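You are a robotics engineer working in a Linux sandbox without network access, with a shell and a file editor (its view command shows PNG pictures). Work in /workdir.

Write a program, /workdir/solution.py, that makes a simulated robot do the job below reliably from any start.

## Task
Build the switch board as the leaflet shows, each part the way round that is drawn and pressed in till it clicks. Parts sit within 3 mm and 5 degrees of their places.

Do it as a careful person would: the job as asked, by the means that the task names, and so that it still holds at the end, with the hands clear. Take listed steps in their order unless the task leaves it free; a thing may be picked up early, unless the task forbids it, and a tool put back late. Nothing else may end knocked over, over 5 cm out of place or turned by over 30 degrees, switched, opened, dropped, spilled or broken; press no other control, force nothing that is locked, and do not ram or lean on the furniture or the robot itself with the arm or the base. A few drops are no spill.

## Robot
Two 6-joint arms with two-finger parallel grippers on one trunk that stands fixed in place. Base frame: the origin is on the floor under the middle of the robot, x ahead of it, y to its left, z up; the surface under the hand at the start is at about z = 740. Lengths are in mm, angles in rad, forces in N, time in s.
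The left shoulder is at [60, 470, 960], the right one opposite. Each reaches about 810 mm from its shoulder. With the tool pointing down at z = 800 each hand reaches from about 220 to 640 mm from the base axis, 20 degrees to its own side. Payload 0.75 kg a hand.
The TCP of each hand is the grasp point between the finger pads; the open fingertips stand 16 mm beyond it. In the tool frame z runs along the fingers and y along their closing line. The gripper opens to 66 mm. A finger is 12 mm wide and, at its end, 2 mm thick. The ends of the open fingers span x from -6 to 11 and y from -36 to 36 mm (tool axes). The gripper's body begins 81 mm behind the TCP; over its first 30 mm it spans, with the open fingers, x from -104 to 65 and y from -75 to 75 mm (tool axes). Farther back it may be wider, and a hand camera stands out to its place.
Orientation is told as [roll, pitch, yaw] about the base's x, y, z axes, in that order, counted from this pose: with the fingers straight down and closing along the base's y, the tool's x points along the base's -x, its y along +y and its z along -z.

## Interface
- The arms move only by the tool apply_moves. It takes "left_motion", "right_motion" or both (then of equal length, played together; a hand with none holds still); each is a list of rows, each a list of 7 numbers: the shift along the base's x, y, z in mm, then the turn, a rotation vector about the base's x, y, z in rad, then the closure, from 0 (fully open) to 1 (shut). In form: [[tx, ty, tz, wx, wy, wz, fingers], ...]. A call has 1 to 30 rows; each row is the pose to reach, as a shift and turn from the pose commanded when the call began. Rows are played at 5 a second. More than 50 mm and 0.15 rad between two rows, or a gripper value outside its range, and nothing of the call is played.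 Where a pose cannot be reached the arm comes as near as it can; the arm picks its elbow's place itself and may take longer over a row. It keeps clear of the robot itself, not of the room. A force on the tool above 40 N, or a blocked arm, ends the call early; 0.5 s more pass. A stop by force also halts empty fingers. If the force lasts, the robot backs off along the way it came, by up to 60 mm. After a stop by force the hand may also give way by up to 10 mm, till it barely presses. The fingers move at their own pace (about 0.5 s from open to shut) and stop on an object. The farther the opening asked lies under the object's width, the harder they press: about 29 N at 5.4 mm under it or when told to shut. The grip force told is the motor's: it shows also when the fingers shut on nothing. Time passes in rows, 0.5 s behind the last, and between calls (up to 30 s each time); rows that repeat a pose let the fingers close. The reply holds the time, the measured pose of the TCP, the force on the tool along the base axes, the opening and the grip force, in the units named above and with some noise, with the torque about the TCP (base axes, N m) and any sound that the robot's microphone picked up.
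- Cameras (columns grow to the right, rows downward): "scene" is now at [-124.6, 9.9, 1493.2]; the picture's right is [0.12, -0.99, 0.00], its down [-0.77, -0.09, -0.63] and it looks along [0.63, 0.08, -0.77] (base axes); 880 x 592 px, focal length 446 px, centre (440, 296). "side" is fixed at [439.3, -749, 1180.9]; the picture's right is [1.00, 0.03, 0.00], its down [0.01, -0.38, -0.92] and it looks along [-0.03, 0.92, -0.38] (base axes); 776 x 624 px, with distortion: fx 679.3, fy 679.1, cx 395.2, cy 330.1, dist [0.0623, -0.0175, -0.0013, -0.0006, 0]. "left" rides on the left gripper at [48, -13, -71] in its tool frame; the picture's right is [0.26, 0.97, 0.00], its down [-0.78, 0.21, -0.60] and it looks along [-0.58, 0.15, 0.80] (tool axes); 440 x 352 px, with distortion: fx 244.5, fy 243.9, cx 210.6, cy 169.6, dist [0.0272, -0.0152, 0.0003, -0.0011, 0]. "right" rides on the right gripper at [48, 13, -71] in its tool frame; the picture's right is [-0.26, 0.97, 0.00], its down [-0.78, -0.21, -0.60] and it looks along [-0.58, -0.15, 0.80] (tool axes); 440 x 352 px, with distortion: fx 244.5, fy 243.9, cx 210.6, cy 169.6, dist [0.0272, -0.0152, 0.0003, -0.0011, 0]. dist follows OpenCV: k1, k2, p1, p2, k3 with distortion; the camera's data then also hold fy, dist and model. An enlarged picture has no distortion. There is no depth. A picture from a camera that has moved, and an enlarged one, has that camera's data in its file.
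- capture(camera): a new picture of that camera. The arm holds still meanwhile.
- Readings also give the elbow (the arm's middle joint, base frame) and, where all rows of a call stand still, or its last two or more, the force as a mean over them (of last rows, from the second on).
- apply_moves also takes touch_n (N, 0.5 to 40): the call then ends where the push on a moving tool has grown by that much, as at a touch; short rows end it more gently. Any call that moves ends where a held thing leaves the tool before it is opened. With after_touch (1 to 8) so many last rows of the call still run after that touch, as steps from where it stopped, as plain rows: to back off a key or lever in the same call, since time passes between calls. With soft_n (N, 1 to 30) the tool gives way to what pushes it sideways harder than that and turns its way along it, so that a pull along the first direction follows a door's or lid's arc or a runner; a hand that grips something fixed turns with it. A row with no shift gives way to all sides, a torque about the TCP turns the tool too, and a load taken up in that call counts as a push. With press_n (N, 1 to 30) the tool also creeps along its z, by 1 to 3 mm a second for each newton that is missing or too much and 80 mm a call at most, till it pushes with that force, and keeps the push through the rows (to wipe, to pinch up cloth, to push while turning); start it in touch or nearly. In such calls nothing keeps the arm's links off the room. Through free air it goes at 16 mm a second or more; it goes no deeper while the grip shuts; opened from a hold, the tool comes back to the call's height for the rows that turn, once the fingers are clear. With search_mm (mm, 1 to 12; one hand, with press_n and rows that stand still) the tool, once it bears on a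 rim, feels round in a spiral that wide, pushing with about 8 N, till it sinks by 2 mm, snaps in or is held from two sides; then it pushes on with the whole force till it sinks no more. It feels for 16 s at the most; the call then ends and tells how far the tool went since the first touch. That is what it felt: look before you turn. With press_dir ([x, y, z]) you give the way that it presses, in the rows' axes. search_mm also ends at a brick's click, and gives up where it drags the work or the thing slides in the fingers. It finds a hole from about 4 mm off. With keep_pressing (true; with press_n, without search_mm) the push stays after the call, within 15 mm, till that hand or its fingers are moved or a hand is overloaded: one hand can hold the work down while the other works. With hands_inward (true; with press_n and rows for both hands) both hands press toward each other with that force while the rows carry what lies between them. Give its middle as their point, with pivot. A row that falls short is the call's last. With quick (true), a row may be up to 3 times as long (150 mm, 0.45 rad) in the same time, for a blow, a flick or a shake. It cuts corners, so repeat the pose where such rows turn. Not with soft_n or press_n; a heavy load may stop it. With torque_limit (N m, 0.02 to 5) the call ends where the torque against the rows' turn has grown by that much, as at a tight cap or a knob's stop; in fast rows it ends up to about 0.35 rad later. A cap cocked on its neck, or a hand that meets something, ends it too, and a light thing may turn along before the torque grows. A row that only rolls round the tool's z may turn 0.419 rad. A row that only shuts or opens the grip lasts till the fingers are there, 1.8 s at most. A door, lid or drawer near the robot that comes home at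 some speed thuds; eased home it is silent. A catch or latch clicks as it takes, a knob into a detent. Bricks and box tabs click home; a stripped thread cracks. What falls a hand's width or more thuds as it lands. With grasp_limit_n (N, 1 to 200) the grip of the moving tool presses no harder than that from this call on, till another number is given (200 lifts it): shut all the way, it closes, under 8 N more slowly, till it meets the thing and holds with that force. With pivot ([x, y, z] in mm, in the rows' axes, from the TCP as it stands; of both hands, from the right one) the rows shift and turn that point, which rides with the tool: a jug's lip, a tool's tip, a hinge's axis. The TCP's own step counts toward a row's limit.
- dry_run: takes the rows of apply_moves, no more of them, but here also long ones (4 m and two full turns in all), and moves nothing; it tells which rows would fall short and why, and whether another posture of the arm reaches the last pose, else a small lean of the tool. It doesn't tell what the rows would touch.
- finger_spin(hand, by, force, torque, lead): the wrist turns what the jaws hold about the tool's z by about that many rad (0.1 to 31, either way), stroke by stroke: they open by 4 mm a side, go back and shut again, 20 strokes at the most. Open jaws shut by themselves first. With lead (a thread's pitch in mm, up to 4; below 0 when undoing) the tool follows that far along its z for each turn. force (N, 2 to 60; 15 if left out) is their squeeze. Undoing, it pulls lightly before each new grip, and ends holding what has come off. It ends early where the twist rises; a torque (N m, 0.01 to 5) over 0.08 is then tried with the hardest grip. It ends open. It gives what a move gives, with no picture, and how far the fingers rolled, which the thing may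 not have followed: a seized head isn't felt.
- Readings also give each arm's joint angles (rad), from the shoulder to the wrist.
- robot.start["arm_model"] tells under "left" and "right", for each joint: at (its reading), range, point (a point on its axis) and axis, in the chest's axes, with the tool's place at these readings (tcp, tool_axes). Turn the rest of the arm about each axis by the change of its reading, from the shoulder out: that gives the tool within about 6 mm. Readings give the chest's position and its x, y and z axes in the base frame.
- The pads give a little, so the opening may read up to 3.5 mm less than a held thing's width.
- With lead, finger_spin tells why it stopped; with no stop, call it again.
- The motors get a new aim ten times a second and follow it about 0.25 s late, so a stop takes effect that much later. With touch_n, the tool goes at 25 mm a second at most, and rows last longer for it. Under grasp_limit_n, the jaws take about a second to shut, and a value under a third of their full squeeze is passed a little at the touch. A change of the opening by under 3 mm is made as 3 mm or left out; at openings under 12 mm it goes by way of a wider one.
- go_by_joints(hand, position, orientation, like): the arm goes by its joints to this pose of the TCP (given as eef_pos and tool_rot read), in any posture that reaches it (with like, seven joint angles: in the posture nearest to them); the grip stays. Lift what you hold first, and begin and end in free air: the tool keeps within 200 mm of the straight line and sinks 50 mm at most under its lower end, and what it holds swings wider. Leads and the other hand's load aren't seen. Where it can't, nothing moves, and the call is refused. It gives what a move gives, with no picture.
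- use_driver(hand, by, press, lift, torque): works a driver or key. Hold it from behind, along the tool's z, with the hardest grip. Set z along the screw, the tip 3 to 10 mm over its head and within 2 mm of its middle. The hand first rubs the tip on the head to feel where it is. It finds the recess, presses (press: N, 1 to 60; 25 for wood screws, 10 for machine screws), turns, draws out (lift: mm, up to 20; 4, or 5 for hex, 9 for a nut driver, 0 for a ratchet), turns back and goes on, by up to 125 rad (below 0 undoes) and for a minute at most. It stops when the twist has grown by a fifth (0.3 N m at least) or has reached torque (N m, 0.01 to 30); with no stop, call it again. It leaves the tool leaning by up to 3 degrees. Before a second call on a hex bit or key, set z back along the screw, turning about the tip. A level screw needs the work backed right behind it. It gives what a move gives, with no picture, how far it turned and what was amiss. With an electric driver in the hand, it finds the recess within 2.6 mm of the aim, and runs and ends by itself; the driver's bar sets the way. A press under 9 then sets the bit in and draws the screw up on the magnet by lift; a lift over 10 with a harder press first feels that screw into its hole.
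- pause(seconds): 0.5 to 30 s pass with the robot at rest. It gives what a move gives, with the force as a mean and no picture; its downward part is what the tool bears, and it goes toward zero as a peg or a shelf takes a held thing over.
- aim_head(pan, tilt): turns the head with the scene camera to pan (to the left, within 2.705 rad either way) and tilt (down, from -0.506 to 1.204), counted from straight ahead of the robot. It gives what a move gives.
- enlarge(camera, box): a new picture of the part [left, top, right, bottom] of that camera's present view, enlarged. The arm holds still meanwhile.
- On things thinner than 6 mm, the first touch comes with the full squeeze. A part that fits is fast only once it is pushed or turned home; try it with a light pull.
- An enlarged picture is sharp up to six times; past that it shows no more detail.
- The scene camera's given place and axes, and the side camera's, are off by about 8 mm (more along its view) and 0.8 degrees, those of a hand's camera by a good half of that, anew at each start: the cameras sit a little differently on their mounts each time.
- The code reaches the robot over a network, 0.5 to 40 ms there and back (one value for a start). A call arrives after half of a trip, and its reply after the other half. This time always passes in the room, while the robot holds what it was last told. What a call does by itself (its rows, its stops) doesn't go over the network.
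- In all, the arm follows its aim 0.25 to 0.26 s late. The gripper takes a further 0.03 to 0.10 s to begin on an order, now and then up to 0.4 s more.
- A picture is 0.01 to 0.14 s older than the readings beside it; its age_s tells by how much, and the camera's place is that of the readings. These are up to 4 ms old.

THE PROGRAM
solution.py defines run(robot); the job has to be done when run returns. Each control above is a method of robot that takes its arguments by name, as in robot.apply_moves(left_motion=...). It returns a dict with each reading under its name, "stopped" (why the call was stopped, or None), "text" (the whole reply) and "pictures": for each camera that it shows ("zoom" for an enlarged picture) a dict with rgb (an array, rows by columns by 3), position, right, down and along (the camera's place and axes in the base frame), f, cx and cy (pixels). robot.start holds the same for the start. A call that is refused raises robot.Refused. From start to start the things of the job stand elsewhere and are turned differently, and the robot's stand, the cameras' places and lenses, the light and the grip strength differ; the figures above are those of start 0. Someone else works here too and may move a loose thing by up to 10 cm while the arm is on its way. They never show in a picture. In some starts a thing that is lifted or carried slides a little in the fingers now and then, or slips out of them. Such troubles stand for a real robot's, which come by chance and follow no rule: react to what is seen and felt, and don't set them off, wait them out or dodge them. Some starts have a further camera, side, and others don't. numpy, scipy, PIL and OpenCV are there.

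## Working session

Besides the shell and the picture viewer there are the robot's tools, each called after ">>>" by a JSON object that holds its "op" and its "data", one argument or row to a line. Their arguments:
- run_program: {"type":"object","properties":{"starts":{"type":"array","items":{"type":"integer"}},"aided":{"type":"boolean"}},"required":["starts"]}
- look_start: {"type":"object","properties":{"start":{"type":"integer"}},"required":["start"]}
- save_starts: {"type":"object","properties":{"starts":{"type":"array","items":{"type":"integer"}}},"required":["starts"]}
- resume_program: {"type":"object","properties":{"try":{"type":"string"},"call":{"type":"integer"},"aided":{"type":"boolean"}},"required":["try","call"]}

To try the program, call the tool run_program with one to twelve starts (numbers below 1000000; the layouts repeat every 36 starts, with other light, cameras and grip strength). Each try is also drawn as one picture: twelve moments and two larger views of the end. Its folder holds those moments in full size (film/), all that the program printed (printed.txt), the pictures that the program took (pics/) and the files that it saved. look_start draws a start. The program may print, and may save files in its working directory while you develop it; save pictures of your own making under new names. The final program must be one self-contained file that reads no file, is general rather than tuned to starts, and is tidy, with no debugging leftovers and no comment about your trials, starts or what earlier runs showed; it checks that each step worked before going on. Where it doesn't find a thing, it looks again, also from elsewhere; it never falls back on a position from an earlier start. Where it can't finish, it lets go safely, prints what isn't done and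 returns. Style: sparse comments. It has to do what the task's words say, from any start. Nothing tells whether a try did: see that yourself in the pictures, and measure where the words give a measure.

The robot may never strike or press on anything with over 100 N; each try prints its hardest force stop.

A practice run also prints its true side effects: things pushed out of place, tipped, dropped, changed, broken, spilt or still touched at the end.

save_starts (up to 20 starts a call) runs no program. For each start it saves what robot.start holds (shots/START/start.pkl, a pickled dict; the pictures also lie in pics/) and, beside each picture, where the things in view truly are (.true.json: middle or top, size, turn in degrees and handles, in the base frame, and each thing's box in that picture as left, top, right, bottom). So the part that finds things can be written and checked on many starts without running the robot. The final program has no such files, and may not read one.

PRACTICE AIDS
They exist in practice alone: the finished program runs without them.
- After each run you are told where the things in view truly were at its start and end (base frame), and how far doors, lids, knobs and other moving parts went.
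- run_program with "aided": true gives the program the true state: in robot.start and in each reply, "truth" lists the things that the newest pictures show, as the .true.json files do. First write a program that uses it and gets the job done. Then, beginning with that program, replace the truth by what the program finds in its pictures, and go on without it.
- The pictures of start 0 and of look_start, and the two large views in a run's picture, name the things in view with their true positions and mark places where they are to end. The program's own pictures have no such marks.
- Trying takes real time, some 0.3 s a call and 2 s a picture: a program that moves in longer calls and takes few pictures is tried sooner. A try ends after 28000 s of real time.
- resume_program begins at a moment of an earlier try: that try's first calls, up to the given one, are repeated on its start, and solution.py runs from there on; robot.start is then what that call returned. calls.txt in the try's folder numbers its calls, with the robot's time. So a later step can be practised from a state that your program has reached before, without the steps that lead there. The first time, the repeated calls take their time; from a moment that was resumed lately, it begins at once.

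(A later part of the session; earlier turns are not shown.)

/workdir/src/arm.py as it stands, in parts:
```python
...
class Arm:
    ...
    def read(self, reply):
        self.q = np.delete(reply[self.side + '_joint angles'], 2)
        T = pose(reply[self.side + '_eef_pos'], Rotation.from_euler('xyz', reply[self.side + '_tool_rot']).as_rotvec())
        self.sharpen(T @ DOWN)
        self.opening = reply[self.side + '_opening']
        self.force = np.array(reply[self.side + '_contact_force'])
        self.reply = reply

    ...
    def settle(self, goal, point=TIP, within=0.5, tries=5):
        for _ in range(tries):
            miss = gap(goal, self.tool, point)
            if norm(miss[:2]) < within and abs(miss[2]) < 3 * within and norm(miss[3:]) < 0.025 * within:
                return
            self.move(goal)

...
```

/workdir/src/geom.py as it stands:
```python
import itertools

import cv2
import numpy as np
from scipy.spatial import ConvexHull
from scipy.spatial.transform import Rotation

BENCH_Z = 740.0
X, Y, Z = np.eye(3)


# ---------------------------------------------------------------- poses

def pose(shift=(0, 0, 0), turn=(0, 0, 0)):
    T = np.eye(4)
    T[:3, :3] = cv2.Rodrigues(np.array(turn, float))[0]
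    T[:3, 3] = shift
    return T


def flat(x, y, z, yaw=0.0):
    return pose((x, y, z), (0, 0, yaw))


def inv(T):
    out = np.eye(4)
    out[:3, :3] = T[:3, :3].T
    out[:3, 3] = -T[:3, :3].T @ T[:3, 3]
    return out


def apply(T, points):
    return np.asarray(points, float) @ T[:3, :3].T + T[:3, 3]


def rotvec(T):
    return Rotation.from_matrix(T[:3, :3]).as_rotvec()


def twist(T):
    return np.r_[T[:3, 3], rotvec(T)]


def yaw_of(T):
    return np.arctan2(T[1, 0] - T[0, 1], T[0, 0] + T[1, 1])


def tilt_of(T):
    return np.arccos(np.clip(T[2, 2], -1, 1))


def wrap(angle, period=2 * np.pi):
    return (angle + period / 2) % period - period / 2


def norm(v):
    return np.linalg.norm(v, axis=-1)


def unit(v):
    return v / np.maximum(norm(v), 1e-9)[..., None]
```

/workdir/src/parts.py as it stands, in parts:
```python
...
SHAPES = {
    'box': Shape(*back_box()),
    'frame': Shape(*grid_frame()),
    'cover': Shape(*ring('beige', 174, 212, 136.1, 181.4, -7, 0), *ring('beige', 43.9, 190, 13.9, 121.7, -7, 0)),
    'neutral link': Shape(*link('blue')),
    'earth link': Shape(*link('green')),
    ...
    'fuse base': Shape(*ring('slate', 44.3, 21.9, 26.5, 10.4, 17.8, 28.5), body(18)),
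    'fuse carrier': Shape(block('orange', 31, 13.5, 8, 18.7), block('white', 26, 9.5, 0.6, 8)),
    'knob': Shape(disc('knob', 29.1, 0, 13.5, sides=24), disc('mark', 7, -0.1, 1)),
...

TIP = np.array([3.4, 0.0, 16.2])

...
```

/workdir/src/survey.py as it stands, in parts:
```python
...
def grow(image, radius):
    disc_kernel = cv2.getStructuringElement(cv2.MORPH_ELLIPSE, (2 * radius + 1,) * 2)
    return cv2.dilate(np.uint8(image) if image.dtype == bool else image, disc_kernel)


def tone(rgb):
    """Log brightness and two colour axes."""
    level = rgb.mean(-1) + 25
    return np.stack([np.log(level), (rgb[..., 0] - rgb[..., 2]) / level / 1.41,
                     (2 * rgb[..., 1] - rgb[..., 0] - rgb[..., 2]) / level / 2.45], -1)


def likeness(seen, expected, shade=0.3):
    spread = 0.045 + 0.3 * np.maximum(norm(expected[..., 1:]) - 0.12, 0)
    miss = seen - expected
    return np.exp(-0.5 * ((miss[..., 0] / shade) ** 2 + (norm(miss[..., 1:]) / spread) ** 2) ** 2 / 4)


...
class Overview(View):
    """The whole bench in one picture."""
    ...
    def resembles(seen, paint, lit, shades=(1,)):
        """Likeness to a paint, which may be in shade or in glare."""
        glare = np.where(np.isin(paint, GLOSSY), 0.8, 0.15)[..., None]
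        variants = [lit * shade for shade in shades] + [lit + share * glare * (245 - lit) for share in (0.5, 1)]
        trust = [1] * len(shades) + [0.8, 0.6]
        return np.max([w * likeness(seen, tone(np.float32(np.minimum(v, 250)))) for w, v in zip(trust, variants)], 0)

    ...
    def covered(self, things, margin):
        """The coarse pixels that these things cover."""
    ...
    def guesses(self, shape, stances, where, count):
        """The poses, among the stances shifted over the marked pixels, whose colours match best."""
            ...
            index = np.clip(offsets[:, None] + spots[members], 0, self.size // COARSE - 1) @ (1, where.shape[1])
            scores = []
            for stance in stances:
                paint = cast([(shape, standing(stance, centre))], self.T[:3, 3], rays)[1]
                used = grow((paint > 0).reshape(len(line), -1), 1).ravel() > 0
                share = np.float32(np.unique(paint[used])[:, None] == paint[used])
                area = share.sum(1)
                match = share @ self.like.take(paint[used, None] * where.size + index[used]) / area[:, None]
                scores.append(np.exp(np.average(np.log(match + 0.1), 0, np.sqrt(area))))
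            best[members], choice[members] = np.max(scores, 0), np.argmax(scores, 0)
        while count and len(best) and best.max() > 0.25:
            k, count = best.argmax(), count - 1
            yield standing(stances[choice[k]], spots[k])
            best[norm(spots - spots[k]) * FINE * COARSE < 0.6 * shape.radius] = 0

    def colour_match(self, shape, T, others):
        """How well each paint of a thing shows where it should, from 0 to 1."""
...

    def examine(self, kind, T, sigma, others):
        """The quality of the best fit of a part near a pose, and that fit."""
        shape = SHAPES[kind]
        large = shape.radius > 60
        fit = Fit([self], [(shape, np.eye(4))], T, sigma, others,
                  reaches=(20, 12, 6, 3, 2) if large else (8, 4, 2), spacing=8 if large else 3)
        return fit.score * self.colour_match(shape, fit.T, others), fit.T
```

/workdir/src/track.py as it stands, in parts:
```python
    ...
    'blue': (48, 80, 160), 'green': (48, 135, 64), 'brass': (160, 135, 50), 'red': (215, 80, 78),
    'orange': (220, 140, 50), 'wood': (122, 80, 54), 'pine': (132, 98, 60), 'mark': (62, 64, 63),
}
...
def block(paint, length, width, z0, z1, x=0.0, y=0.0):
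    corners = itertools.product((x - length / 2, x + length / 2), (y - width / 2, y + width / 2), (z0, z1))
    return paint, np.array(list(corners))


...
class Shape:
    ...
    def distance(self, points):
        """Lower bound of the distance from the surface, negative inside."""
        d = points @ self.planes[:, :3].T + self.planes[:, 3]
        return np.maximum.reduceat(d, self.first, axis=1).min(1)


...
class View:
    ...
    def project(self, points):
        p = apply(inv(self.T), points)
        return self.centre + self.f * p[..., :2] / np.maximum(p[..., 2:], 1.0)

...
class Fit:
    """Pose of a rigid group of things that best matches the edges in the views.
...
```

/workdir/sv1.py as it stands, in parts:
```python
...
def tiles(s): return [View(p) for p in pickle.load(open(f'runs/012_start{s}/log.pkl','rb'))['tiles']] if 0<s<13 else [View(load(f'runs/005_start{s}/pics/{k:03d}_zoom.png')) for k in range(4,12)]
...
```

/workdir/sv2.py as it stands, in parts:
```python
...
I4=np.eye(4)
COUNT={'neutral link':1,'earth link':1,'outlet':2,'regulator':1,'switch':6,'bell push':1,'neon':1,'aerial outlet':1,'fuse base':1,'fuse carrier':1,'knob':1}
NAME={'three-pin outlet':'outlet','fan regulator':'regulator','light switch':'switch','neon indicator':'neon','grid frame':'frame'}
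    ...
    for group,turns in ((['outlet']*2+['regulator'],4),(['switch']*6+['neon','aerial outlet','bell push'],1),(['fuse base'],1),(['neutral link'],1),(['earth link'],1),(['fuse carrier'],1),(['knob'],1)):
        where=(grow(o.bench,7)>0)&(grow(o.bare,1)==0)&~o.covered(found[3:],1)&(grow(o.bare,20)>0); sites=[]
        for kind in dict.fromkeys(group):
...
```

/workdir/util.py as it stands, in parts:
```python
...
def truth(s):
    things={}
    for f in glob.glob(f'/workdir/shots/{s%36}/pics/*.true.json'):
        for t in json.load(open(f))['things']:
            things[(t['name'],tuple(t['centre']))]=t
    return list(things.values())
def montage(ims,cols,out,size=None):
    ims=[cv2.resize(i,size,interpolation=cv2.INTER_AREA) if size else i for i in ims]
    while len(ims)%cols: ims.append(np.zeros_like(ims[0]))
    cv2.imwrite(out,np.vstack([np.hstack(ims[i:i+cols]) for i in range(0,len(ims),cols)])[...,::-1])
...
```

View /workdir/tmp/m.png

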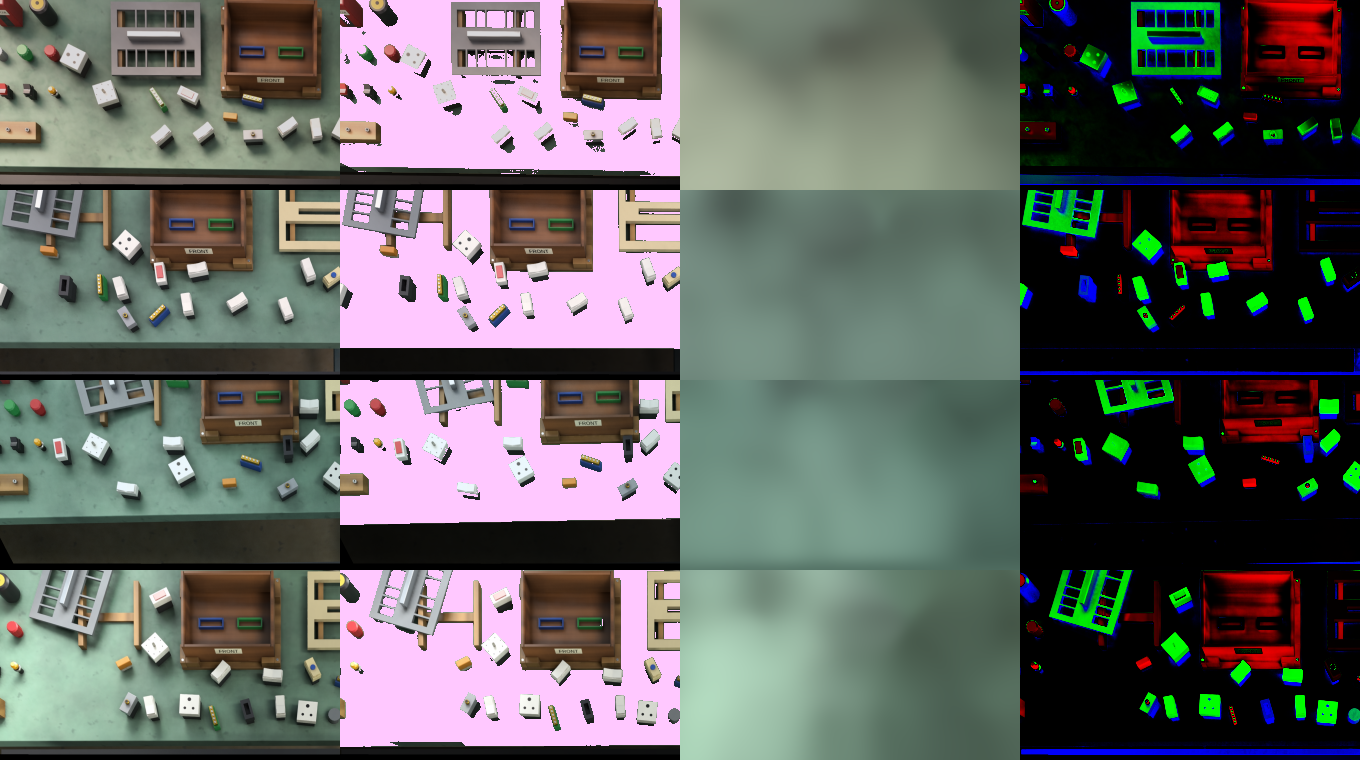

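```bash
cd /workdir && python3 - <<'E'
t=open('sv2.py').read()
t=t.replace("(grow(o.bare,1)==0)","(cv2.blur(np.float32(o.bare),(5,5))<.6)")
open('sv2.py','w').write(t)
E
export OMP_NUM_THREADS=1 OPENBLAS_NUM_THREADS=1; python3 sv2.py 30 8 5 > tmp/a.txt 2>&1 & python3 sv2.py 2 7 11; wait; cat tmp/a.txt
```

```text
2 box 0.33/0.05 cover 0.86/0.18 frame 0.52/0.51 outlet 0.48/0.29 switch 0.37/0.21 fuse b 0.44/0.34 neutra 0.31/0.22 earth  0.32/0.24 fuse c 0.09/0.02 knob 0.46/0.45  | resid 1.3 0.6 time 5 21
7 box 0.30/0.02 cover 0.88/0.26 frame 0.70/0.67 outlet 0.50/0.33 switch 0.50/0.43 fuse b 0.51/0.39 neutra 0.32/0.22 earth  0.40/0.28 fuse c 0.05/0.00 knob 0.39/0.31  | resid 0.6 0.7 time 5 24
11 box 0.23/0.03 cover 0.79/0.19 frame 0.68/0.65 outlet 0.49/0.30 switch 0.44/0.22 fuse b 0.43/0.33 neutra 0.34/0.18 earth  0.36/0.22 fuse c 0.08/0.03 knob 0.39/0.35  | resid 1.1 89.6 time 4 19
30 box 0.28/0.04 cover 0.77/0.16 frame 0.58/0.56 outlet 0.20/0.13 switch 0.32/0.11 fuse b 0.41/0.35 neutra 0.32/0.23 earth  0.22/0.14 fuse c 0.39/0.30 knob 0.38/0.36  | resid 172.5 143.3 time 5 20
8 box 0.26/0.04 cover 0.90/0.14 frame 0.65/0.63 outlet 0.21/0.06 switch 0.40/0.03 fuse b 0.53/0.43 neutra 0.30/0.21 earth  0.28/0.20 fuse c 0.42/0.35 knob 0.45/0.43  | resid 325.9 117.9 time 4 20
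5 box 0.26/0.04 cover 0.75/0.01 frame 0.55/0.53 outlet 0.38/0.15 switch 0.06/0.02 fuse b 0.46/0.36 neutra 0.21/0.14 earth  0.20/0.14 fuse c 0.00/0.00 knob 0.39/0.38  | resid 525.6 86.1 time 4 21
```

```bash
cd /workdir && cat > sv3.py <<'E'
from sv1 import *
import survey,inspect
I4=np.eye(4); ims=[]
for s,kind,n in ((8,'regulator',6),(30,'outlet',6),(5,'switch',12),(5,'fuse carrier',12),(7,'fuse carrier',12),(11,'fuse carrier',12)):
    o=Overview(tiles(s),np.eye(4)); where=(grow(o.bench,7)>0)&(cv2.blur(np.float32(o.bare),(5,5))<.6)&(grow(o.bare,20)>0)
    g=o.guesses(SHAPES[kind],[flat(0,0,740,k*np.pi/12) for k in range(n)],where,12); row=[]
    for T in g:
        L=g.gi_frame.f_locals; c=o.project(apply(T,SHAPES[kind].middle)); im=cv2.getRectSubPix(o.rgb.clip(0,255).astype(np.uint8),(110,110),tuple(c)); cv2.putText(im,f"{L['best'][L['k']]:.2f}",(2,12),0,.45,(255,0,255),1); row.append(im)
    ims+=row+[im*0]*(12-len(row))
montage(ims,12,'tmp/m.png')
E
python3 sv3.py
```

```text
(no output)
```

View /workdir/tmp/m.png

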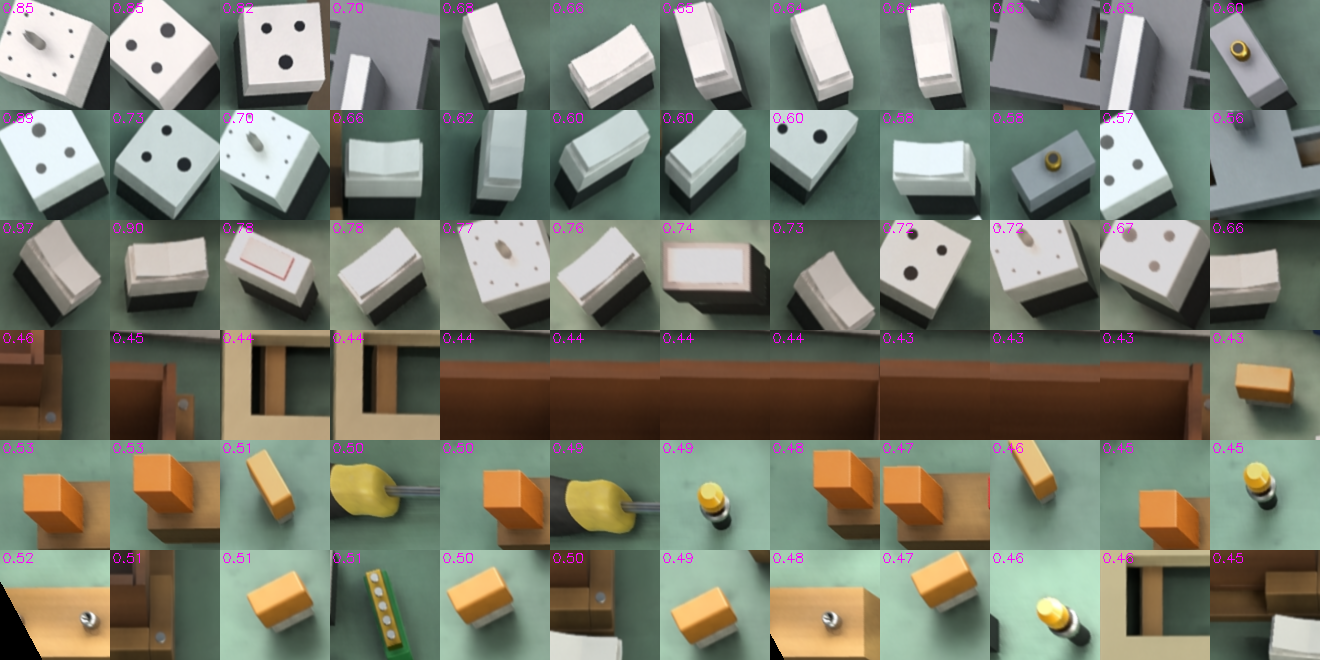

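```bash
cd /workdir && python3 - <<'E'
t=open('src/track.py').read()
t=t.replace("'orange': (220, 140, 50)","'orange': (225, 150, 62)")
open('src/track.py','w').write(t)
t=open('src/parts.py').read()
t=t.replace("block('white', 26, 9.5, 0.6, 8)","block('grey', 26, 9.5, 0.6, 8)")
t=t.replace("TIP = np.array","""SQUARE = ('outlet', 'regulator')


class Thing:
    def __init__(self, kind, T):
        self.kind, self.shape, self.T = kind, SHAPES[kind], T
        self.large = self.shape.radius > 60

    @property
    def middle(self):
        return apply(self.T, self.shape.middle)


def solids_of(things, but=()):
    return [(thing.shape, thing.T) for thing in things if thing not in but]


def look_alikes(kind):
    \"\"\"Turns of a part that only small details tell apart.\"\"\"
    quarters = {'outlet': (0, 1, 2, 3), 'regulator': (0, 1), 'frame': (0, 2)}.get(kind, (0,))
    return [flat(0, 0, 0, k * np.pi / 2) for k in quarters]


TIP = np.array""")
open('src/parts.py','w').write(t)
t=open('src/survey.py').read()
t=t.replace("def likeness(seen, expected, shade=0.3):\n    spread = 0.045 +","def likeness(seen, expected, shade=0.3, tint=0.045):\n    spread = tint +")
t=t.replace("tone(np.float32(np.minimum(v, 250)))) for","tone(np.float32(np.minimum(v, 250))), tint=0.06) for")
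t=t.replace("        return fit.score * self.colour_match(shape, fit.T, others), fit.T\n","""        thing = Thing(kind, fit.T)
        thing.quality = fit.score * self.colour_match(shape, fit.T, others) * min(1, fit.count / 50)
        return thing

    def identify(self, kind, T, sigma, others):
        \"\"\"Like examine, from a rough pose, and the right way round.\"\"\"
        thing = self.examine(kind, T, sigma, others)
        if thing.quality < 0.4 and not thing.large:
            pivot = pose(apply(T, thing.shape.middle))
            turned = [pivot @ flat(0, 0, 0, a) @ inv(pivot) @ T for a in (-0.3, 0.3)]
            thing = best_of([thing] + [self.examine(kind, S, sigma, others) for S in turned + [thing.T]])
        if thing.quality < 0.1:
            return thing
        return best_of([self.examine(kind, thing.T @ turn, sigma, others) for turn in look_alikes(kind)])

    def detect(self, kinds, stances, sigma, where, others, settle=lambda shape, T: T):
        \"\"\"Finds as many parts of each kind as the list names.\"\"\"
        streams = {kind: self.guesses(SHAPES[kind], stances(kind), where, 30) for kind in dict.fromkeys(kinds)}
        pool, chosen = [], []

        def taken(point, quality):
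            return any(t.quality > quality and t.shape.distance(apply(inv(t.T), [point]))[0] < 5 for t in chosen)

        for turn in range(5):
            for kind, stream in streams.items():
                lacking = kinds.count(kind) - sum(t.kind == kind and t.quality > 0.3 - 0.03 * turn for t in chosen)
                fresh = (T for T in stream if not taken(apply(T, SHAPES[kind].middle), 0.45))
                for T in itertools.islice(fresh, lacking and lacking + 2):
                    pool.append(self.identify(kind, settle(SHAPES[kind], T), sigma, others))
                    if kind in SQUARE and pool[-1].quality > 0.2:
                        pool += [self.identify(twin, pool[-1].T, sigma, others) for twin in set(SQUARE) & set(kinds) - {kind}]
                chosen.clear()
                for thing in sorted(pool, key=lambda t: -t.quality):
                    wanted = sum(t.kind == thing.kind for t in chosen) < kinds.count(thing.kind)
                    if wanted and thing.quality > 0.14 and not taken(thing.middle, 0):
                        chosen.append(thing)
        return chosen


def best_of(things):
    return max(things, key=lambda thing: thing.quality)
""").replace("The quality of the best fit of a part near a pose, and that fit.","The part as it best fits near a pose, with the quality of that fit.")
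open('src/survey.py','w').write(t)
E
cat > sv2.py <<'E'
from sv1 import *
I4=np.eye(4)
KINDS=['outlet']*2+['regulator']+['switch']*6+['neon','aerial outlet','bell push','fuse base','neutral link','earth link','fuse carrier','knob']
NAME={'three-pin outlet':'outlet','fan regulator':'regulator','light switch':'switch','neon indicator':'neon','grid frame':'frame'}
for s in map(int,sys.argv[1:]):
    t0=time.time(); o=Overview(tiles(s),np.eye(4)); found=[]
    for kind,z,n,sig in (('box',740,24,(10,10,10,.02,.02,.2)),('cover',760,24,(10,10,10,.02,.02,.2)),('frame',758,48,(10,10,10,.05,.05,.2))):
        sh=SHAPES[kind]; F=solids_of(found); where=cv2.blur(np.float32(o.bench&~o.bare&~o.covered(F,2)),(40,40))>.4
        th=best_of([o.identify(kind,T,sig,F) for T in o.guesses(sh,[flat(0,0,z,k*2*np.pi/n) for k in range(n//2 if kind!='box' else n)],where,2)])
        if kind=='box':
            for i in range(2): B=flat(*th.T[:2,3],740,yaw_of(th.T)); o.T=B@inv(th.T)@o.T; th=o.examine(kind,B,sig,F)
            th.T=B
        found.append(th)
    t1=time.time()
    where=(grow(o.bench,7)>0)&(cv2.blur(np.float32(o.bare),(5,5))<.6)&(grow(o.bare,25)>0)&(grow(~o.covered(solids_of(found),0),5)>0)
    found+=o.detect(KINDS,lambda kind:[flat(0,0,740,k*np.pi/12) for k in range({'outlet':6,'regulator':6,'knob':1}.get(kind,12))],(5,5,1,.005,.005,.2),where,solids_of(found))
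    A=[];B=[];Yw=[]
    for t in truth(s):
        k=NAME.get(t['name'],t['name']); A.append(t['centre'][:2]); T=min([x.T for x in found if x.kind==k]+[I4],key=lambda p:norm(p[:2,3]-A[-1])); B.append(T[:2,3]); Yw.append(wrap(yaw_of(T)-np.radians(t['yaw']+90),np.pi*(1+(k in('outlet','frame')))))
    A=np.array(A)@[1,1j];B=np.array(B)@[1,1j]; A0=A-A.mean();B0=B-B.mean(); r=(A0*B0.conj()).sum(); print(s,len(found),[(t.kind,round(float(t.quality),2)) for t in found[-3:]],'| resid',np.abs(A0-B0*r/abs(r)).max().round(1),np.degrees(np.abs(Yw+np.angle(r))).max().round(1),'time',round(t1-t0),round(time.time()-t1),flush=True)
E
export OMP_NUM_THREADS=1 OPENBLAS_NUM_THREADS=1; python3 sv2.py 1 30 8 5 2 3 4 > tmp/a.txt 2>&1 & python3 sv2.py 6 7 9 10 11 12 13 0; wait; cat tmp/a.txt
```

```text
6 20 [('knob', 0.46), ('neutral link', 0.42), ('earth link', 0.3)] | resid 1.4 0.6 time 4 15
7 20 [('knob', 0.42), ('neutral link', 0.34), ('fuse carrier', 0.32)] | resid 1.0 0.8 time 5 20
9 20 [('fuse base', 0.38), ('neutral link', 0.32), ('earth link', 0.29)] | resid 1.6 0.6 time 4 16
10 20 [('knob', 0.42), ('earth link', 0.38), ('neutral link', 0.38)] | resid 1.4 0.6 time 4 17
11 20 [('earth link', 0.38), ('neon', 0.37), ('neutral link', 0.35)] | resid 199.9 89.5 time 4 16
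12 20 [('knob', 0.44), ('earth link', 0.38), ('neutral link', 0.29)] | resid 2.1 0.8 time 4 17
13 20 [('knob', 0.36), ('earth link', 0.31), ('neutral link', 0.29)] | resid 1.9 0.8 time 4 17
0 20 [('fuse carrier', 0.35), ('neutral link', 0.34), ('earth link', 0.31)] | resid 1.6 0.6 time 4 15
1 20 [('fuse base', 0.41), ('earth link', 0.37), ('neutral link', 0.36)] | resid 1.5 0.6 time 4 16
30 20 [('knob', 0.4), ('neutral link', 0.35), ('earth link', 0.23)] | resid 2.7 1.3 time 4 16
8 20 [('knob', 0.48), ('neutral link', 0.33), ('earth link', 0.3)] | resid 1.5 0.7 time 4 15
5 20 [('neutral link', 0.24), ('earth link', 0.23), ('fuse carrier', 0.21)] | resid 287.3 64.1 time 4 18
2 20 [('neutral link', 0.33), ('earth link', 0.32), ('fuse carrier', 0.3)] | resid 2.1 0.7 time 4 17
3 20 [('knob', 0.44), ('earth link', 0.35), ('neutral link', 0.29)] | resid 1.5 0.9 time 5 17
4 20 [('knob', 0.42), ('neutral link', 0.32), ('earth link', 0.31)] | resid 1.4 0.7 time 4 17
```

```bash
cd /workdir && python3 - <<'E'
t=open('src/survey.py').read()
i=t.index("    def examine(self")
t=t[:i]+'''    def examine(self, kind, T, sigma, others, start=None):
        """The part as it best fits near a pose, with the quality of that fit."""
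        thing = Thing(kind, T)
        reaches, spacing = ((20, 12, 6, 3, 2), 8) if thing.large else ((8, 4, 2), 3)
        fit = Fit([self], [(thing.shape, np.eye(4))], T, sigma, others, start, reaches, spacing)
        thing.T, thing.quality = fit.T, fit.score * self.colour_match(thing.shape, fit.T, others) * min(1, fit.count / 50)
        return thing

    def identify(self, kinds, T, sigma, others):
        """Examines a rough pose of the first kind, then the look-alikes of what is found there."""
        thing = self.examine(kinds[0], T, sigma, others)
        if thing.quality < 0.4 and not thing.large:
            pivot = pose(apply(T, thing.shape.middle))
            starts = [pivot @ flat(0, 0, 0, a) @ inv(pivot) @ T for a in (-0.3, 0.3)] + [thing.T]
            thing = best_of([thing] + [self.examine(kinds[0], T, sigma, others, start) for start in starts])
        if thing.quality < 0.14:
            return [thing]
        return [self.examine(kind, T @ turn, sigma, others, thing.T @ turn) for kind in kinds for turn in look_alikes(kind)]

    def detect(self, kinds, stances, sigma, where, others, settle=lambda shape, T: T):
        """Finds as many parts of each kind as the list names."""
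        streams = {kind: self.guesses(SHAPES[kind], stances(kind), where, 30) for kind in dict.fromkeys(kinds)}
        sites, chosen = [], []

        def site_at(point, quality):
            return next((s for s in sites if best_of(s).quality > quality and best_of(s).distance(point) < 4), None)

        for patience, (kind, stream) in itertools.product(range(5), streams.items()):
            lacking = kinds.count(kind) - sum(t.kind == kind and t.quality > 0.3 - 0.03 * patience for t in chosen)
            family = [kind] + [k for k in streams if k != kind and any({k, kind} <= f for f in FAMILIES)]
            fresh = (T for T in stream if not site_at(apply(T, SHAPES[kind].middle), 0.42))
            for T in itertools.islice(fresh, lacking and lacking + 2):
                found = self.identify(family, settle(SHAPES[kind], T), sigma, others)
                if best_of(found).quality > 0.14:
                    site = site_at(best_of(found).middle, 0)
                    site.extend(found) if site else sites.append(found)
            options = [[best_of([t for t in site if t.kind == k] + [Thing(k, None)]) for site in sites] for k in kinds]
            pairs = linear_sum_assignment([[t.quality ** 2 for t in row] for row in options], maximize=True)
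            chosen = [options[i][k] for i, k in zip(*pairs) if options[i][k].quality > 0.14]
        return chosen


def best_of(things):
    return max(things, key=lambda thing: thing.quality)
'''
open('src/survey.py','w').write(t)
t=open('src/parts.py').read()
t=t.replace("SQUARE = ('outlet', 'regulator')","FAMILIES = [{'outlet', 'regulator'}, {'switch', 'neon', 'aerial outlet', 'bell push'}]")
t=t.replace("        self.large = self.shape.radius > 60\n","        self.large, self.quality = self.shape.radius > 60, 0.0\n")
t=t.replace("""        return apply(self.T, self.shape.middle)
""","""        return apply(self.T, self.shape.middle)

    def distance(self, point):
        return self.shape.distance(apply(inv(self.T), [point]))[0]
""")
open('src/parts.py','w').write(t)
t=open('src/geom.py').read()
t=t.replace("from scipy.spatial import","from scipy.optimize import linear_sum_assignment\nfrom scipy.spatial import")
open('src/geom.py','w').write(t)
t=open('sv2.py').read()
t=t.replace("o.identify(kind,T,sig,F)","best_of(o.identify([kind],T,sig,F))").replace("found[-3:]","sorted(found,key=lambda t:t.quality)[:3]")
open('sv2.py','w').write(t)
E
export OMP_NUM_THREADS=1 OPENBLAS_NUM_THREADS=1; python3 sv2.py 1 30 8 5 2 3 4 > tmp/a.txt 2>&1 & python3 sv2.py 6 7 9 10 11 12 13 0; wait; cat tmp/a.txt
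```

```text
6 20 [('earth link', 0.29), ('box', 0.34), ('neutral link', 0.42)] | resid 1.1 0.6 time 4 12
7 20 [('box', 0.31), ('fuse carrier', 0.31), ('neutral link', 0.34)] | resid 0.7 0.7 time 4 15
9 20 [('earth link', 0.28), ('box', 0.31), ('neutral link', 0.32)] | resid 1.0 0.5 time 4 12
10 20 [('earth link', 0.38), ('box', 0.38), ('neutral link', 0.38)] | resid 0.8 0.5 time 4 13
11 20 [('box', 0.24), ('neutral link', 0.36), ('earth link', 0.38)] | resid 1.1 89.6 time 4 13
12 20 [('neutral link', 0.28), ('earth link', 0.36), ('box', 0.37)] | resid 1.4 0.7 time 4 13
13 20 [('neutral link', 0.28), ('earth link', 0.31), ('box', 0.33)] | resid 1.3 0.8 time 4 13
0 20 [('box', 0.26), ('earth link', 0.3), ('fuse carrier', 0.33)] | resid 1.2 0.5 time 4 12
1 20 [('box', 0.29), ('earth link', 0.36), ('neutral link', 0.36)] | resid 1.1 0.5 time 4 14
30 19 [('earth link', 0.23), ('box', 0.29), ('neutral link', 0.33)] | resid 341.7 158.2 time 4 15
8 20 [('box', 0.27), ('earth link', 0.29), ('neutral link', 0.32)] | resid 0.9 0.7 time 4 12
5 20 [('fuse carrier', 0.21), ('earth link', 0.22), ('neutral link', 0.23)] | resid 1.1 0.8 time 4 16
2 20 [('fuse carrier', 0.29), ('neutral link', 0.32), ('earth link', 0.33)] | resid 1.3 0.6 time 4 13
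3 20 [('neutral link', 0.31), ('earth link', 0.34), ('box', 0.4)] | resid 0.9 0.6 time 4 13
4 20 [('earth link', 0.28), ('neutral link', 0.32), ('box', 0.35)] | resid 1.0 0.7 time 4 13
```

```bash
cd /workdir && python3 - <<'E'
t=open('src/survey.py').read()
t=t.replace("0, np.sqrt(area))))","0, area / np.sqrt(area + 30))))").replace("for a in (-0.3, 0.3)] + [thing.T]\n            thing = best_of([thing] + [self.examine(kinds[0], T, sigma, others, start) for start in starts])","for a in (-0.6, -0.3, 0.3, 0.6)]\n            thing = best_of([thing] + [self.examine(kinds[0], T, sigma, others, start) for start in starts])\n            thing = self.examine(kinds[0], T, sigma, others, thing.T)")
open('src/survey.py','w').write(t)
E
export OMP_NUM_THREADS=1 OPENBLAS_NUM_THREADS=1; python3 sv2.py 1 30 8 5 2 3 4 > tmp/a.txt 2>&1 & python3 sv2.py 6 7 9 10 11 12 13 0 > tmp/b.txt; wait; cat tmp/a.txt tmp/b.txt | sed 's/\[.*\]//'
```

```text
1 20  | resid 1.1 0.5 time 5 16
30 20  | resid 1.6 0.9 time 4 16
8 20  | resid 0.9 0.7 time 4 15
5 20  | resid 1.1 0.8 time 4 19
2 20  | resid 1.3 0.6 time 4 17
3 20  | resid 0.9 0.6 time 5 15
4 20  | resid 1.0 0.7 time 5 16
6 20  | resid 1.1 0.6 time 5 13
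7 20  | resid 0.7 0.7 time 5 18
9 20  | resid 1.0 0.5 time 5 15
10 20  | resid 0.8 0.5 time 4 14
11 20  | resid 1.1 89.6 time 4 15
12 20  | resid 1.3 0.7 time 4 15
13 20  | resid 1.3 0.8 time 4 14
0 20  | resid 1.2 0.5 time 4 15
```

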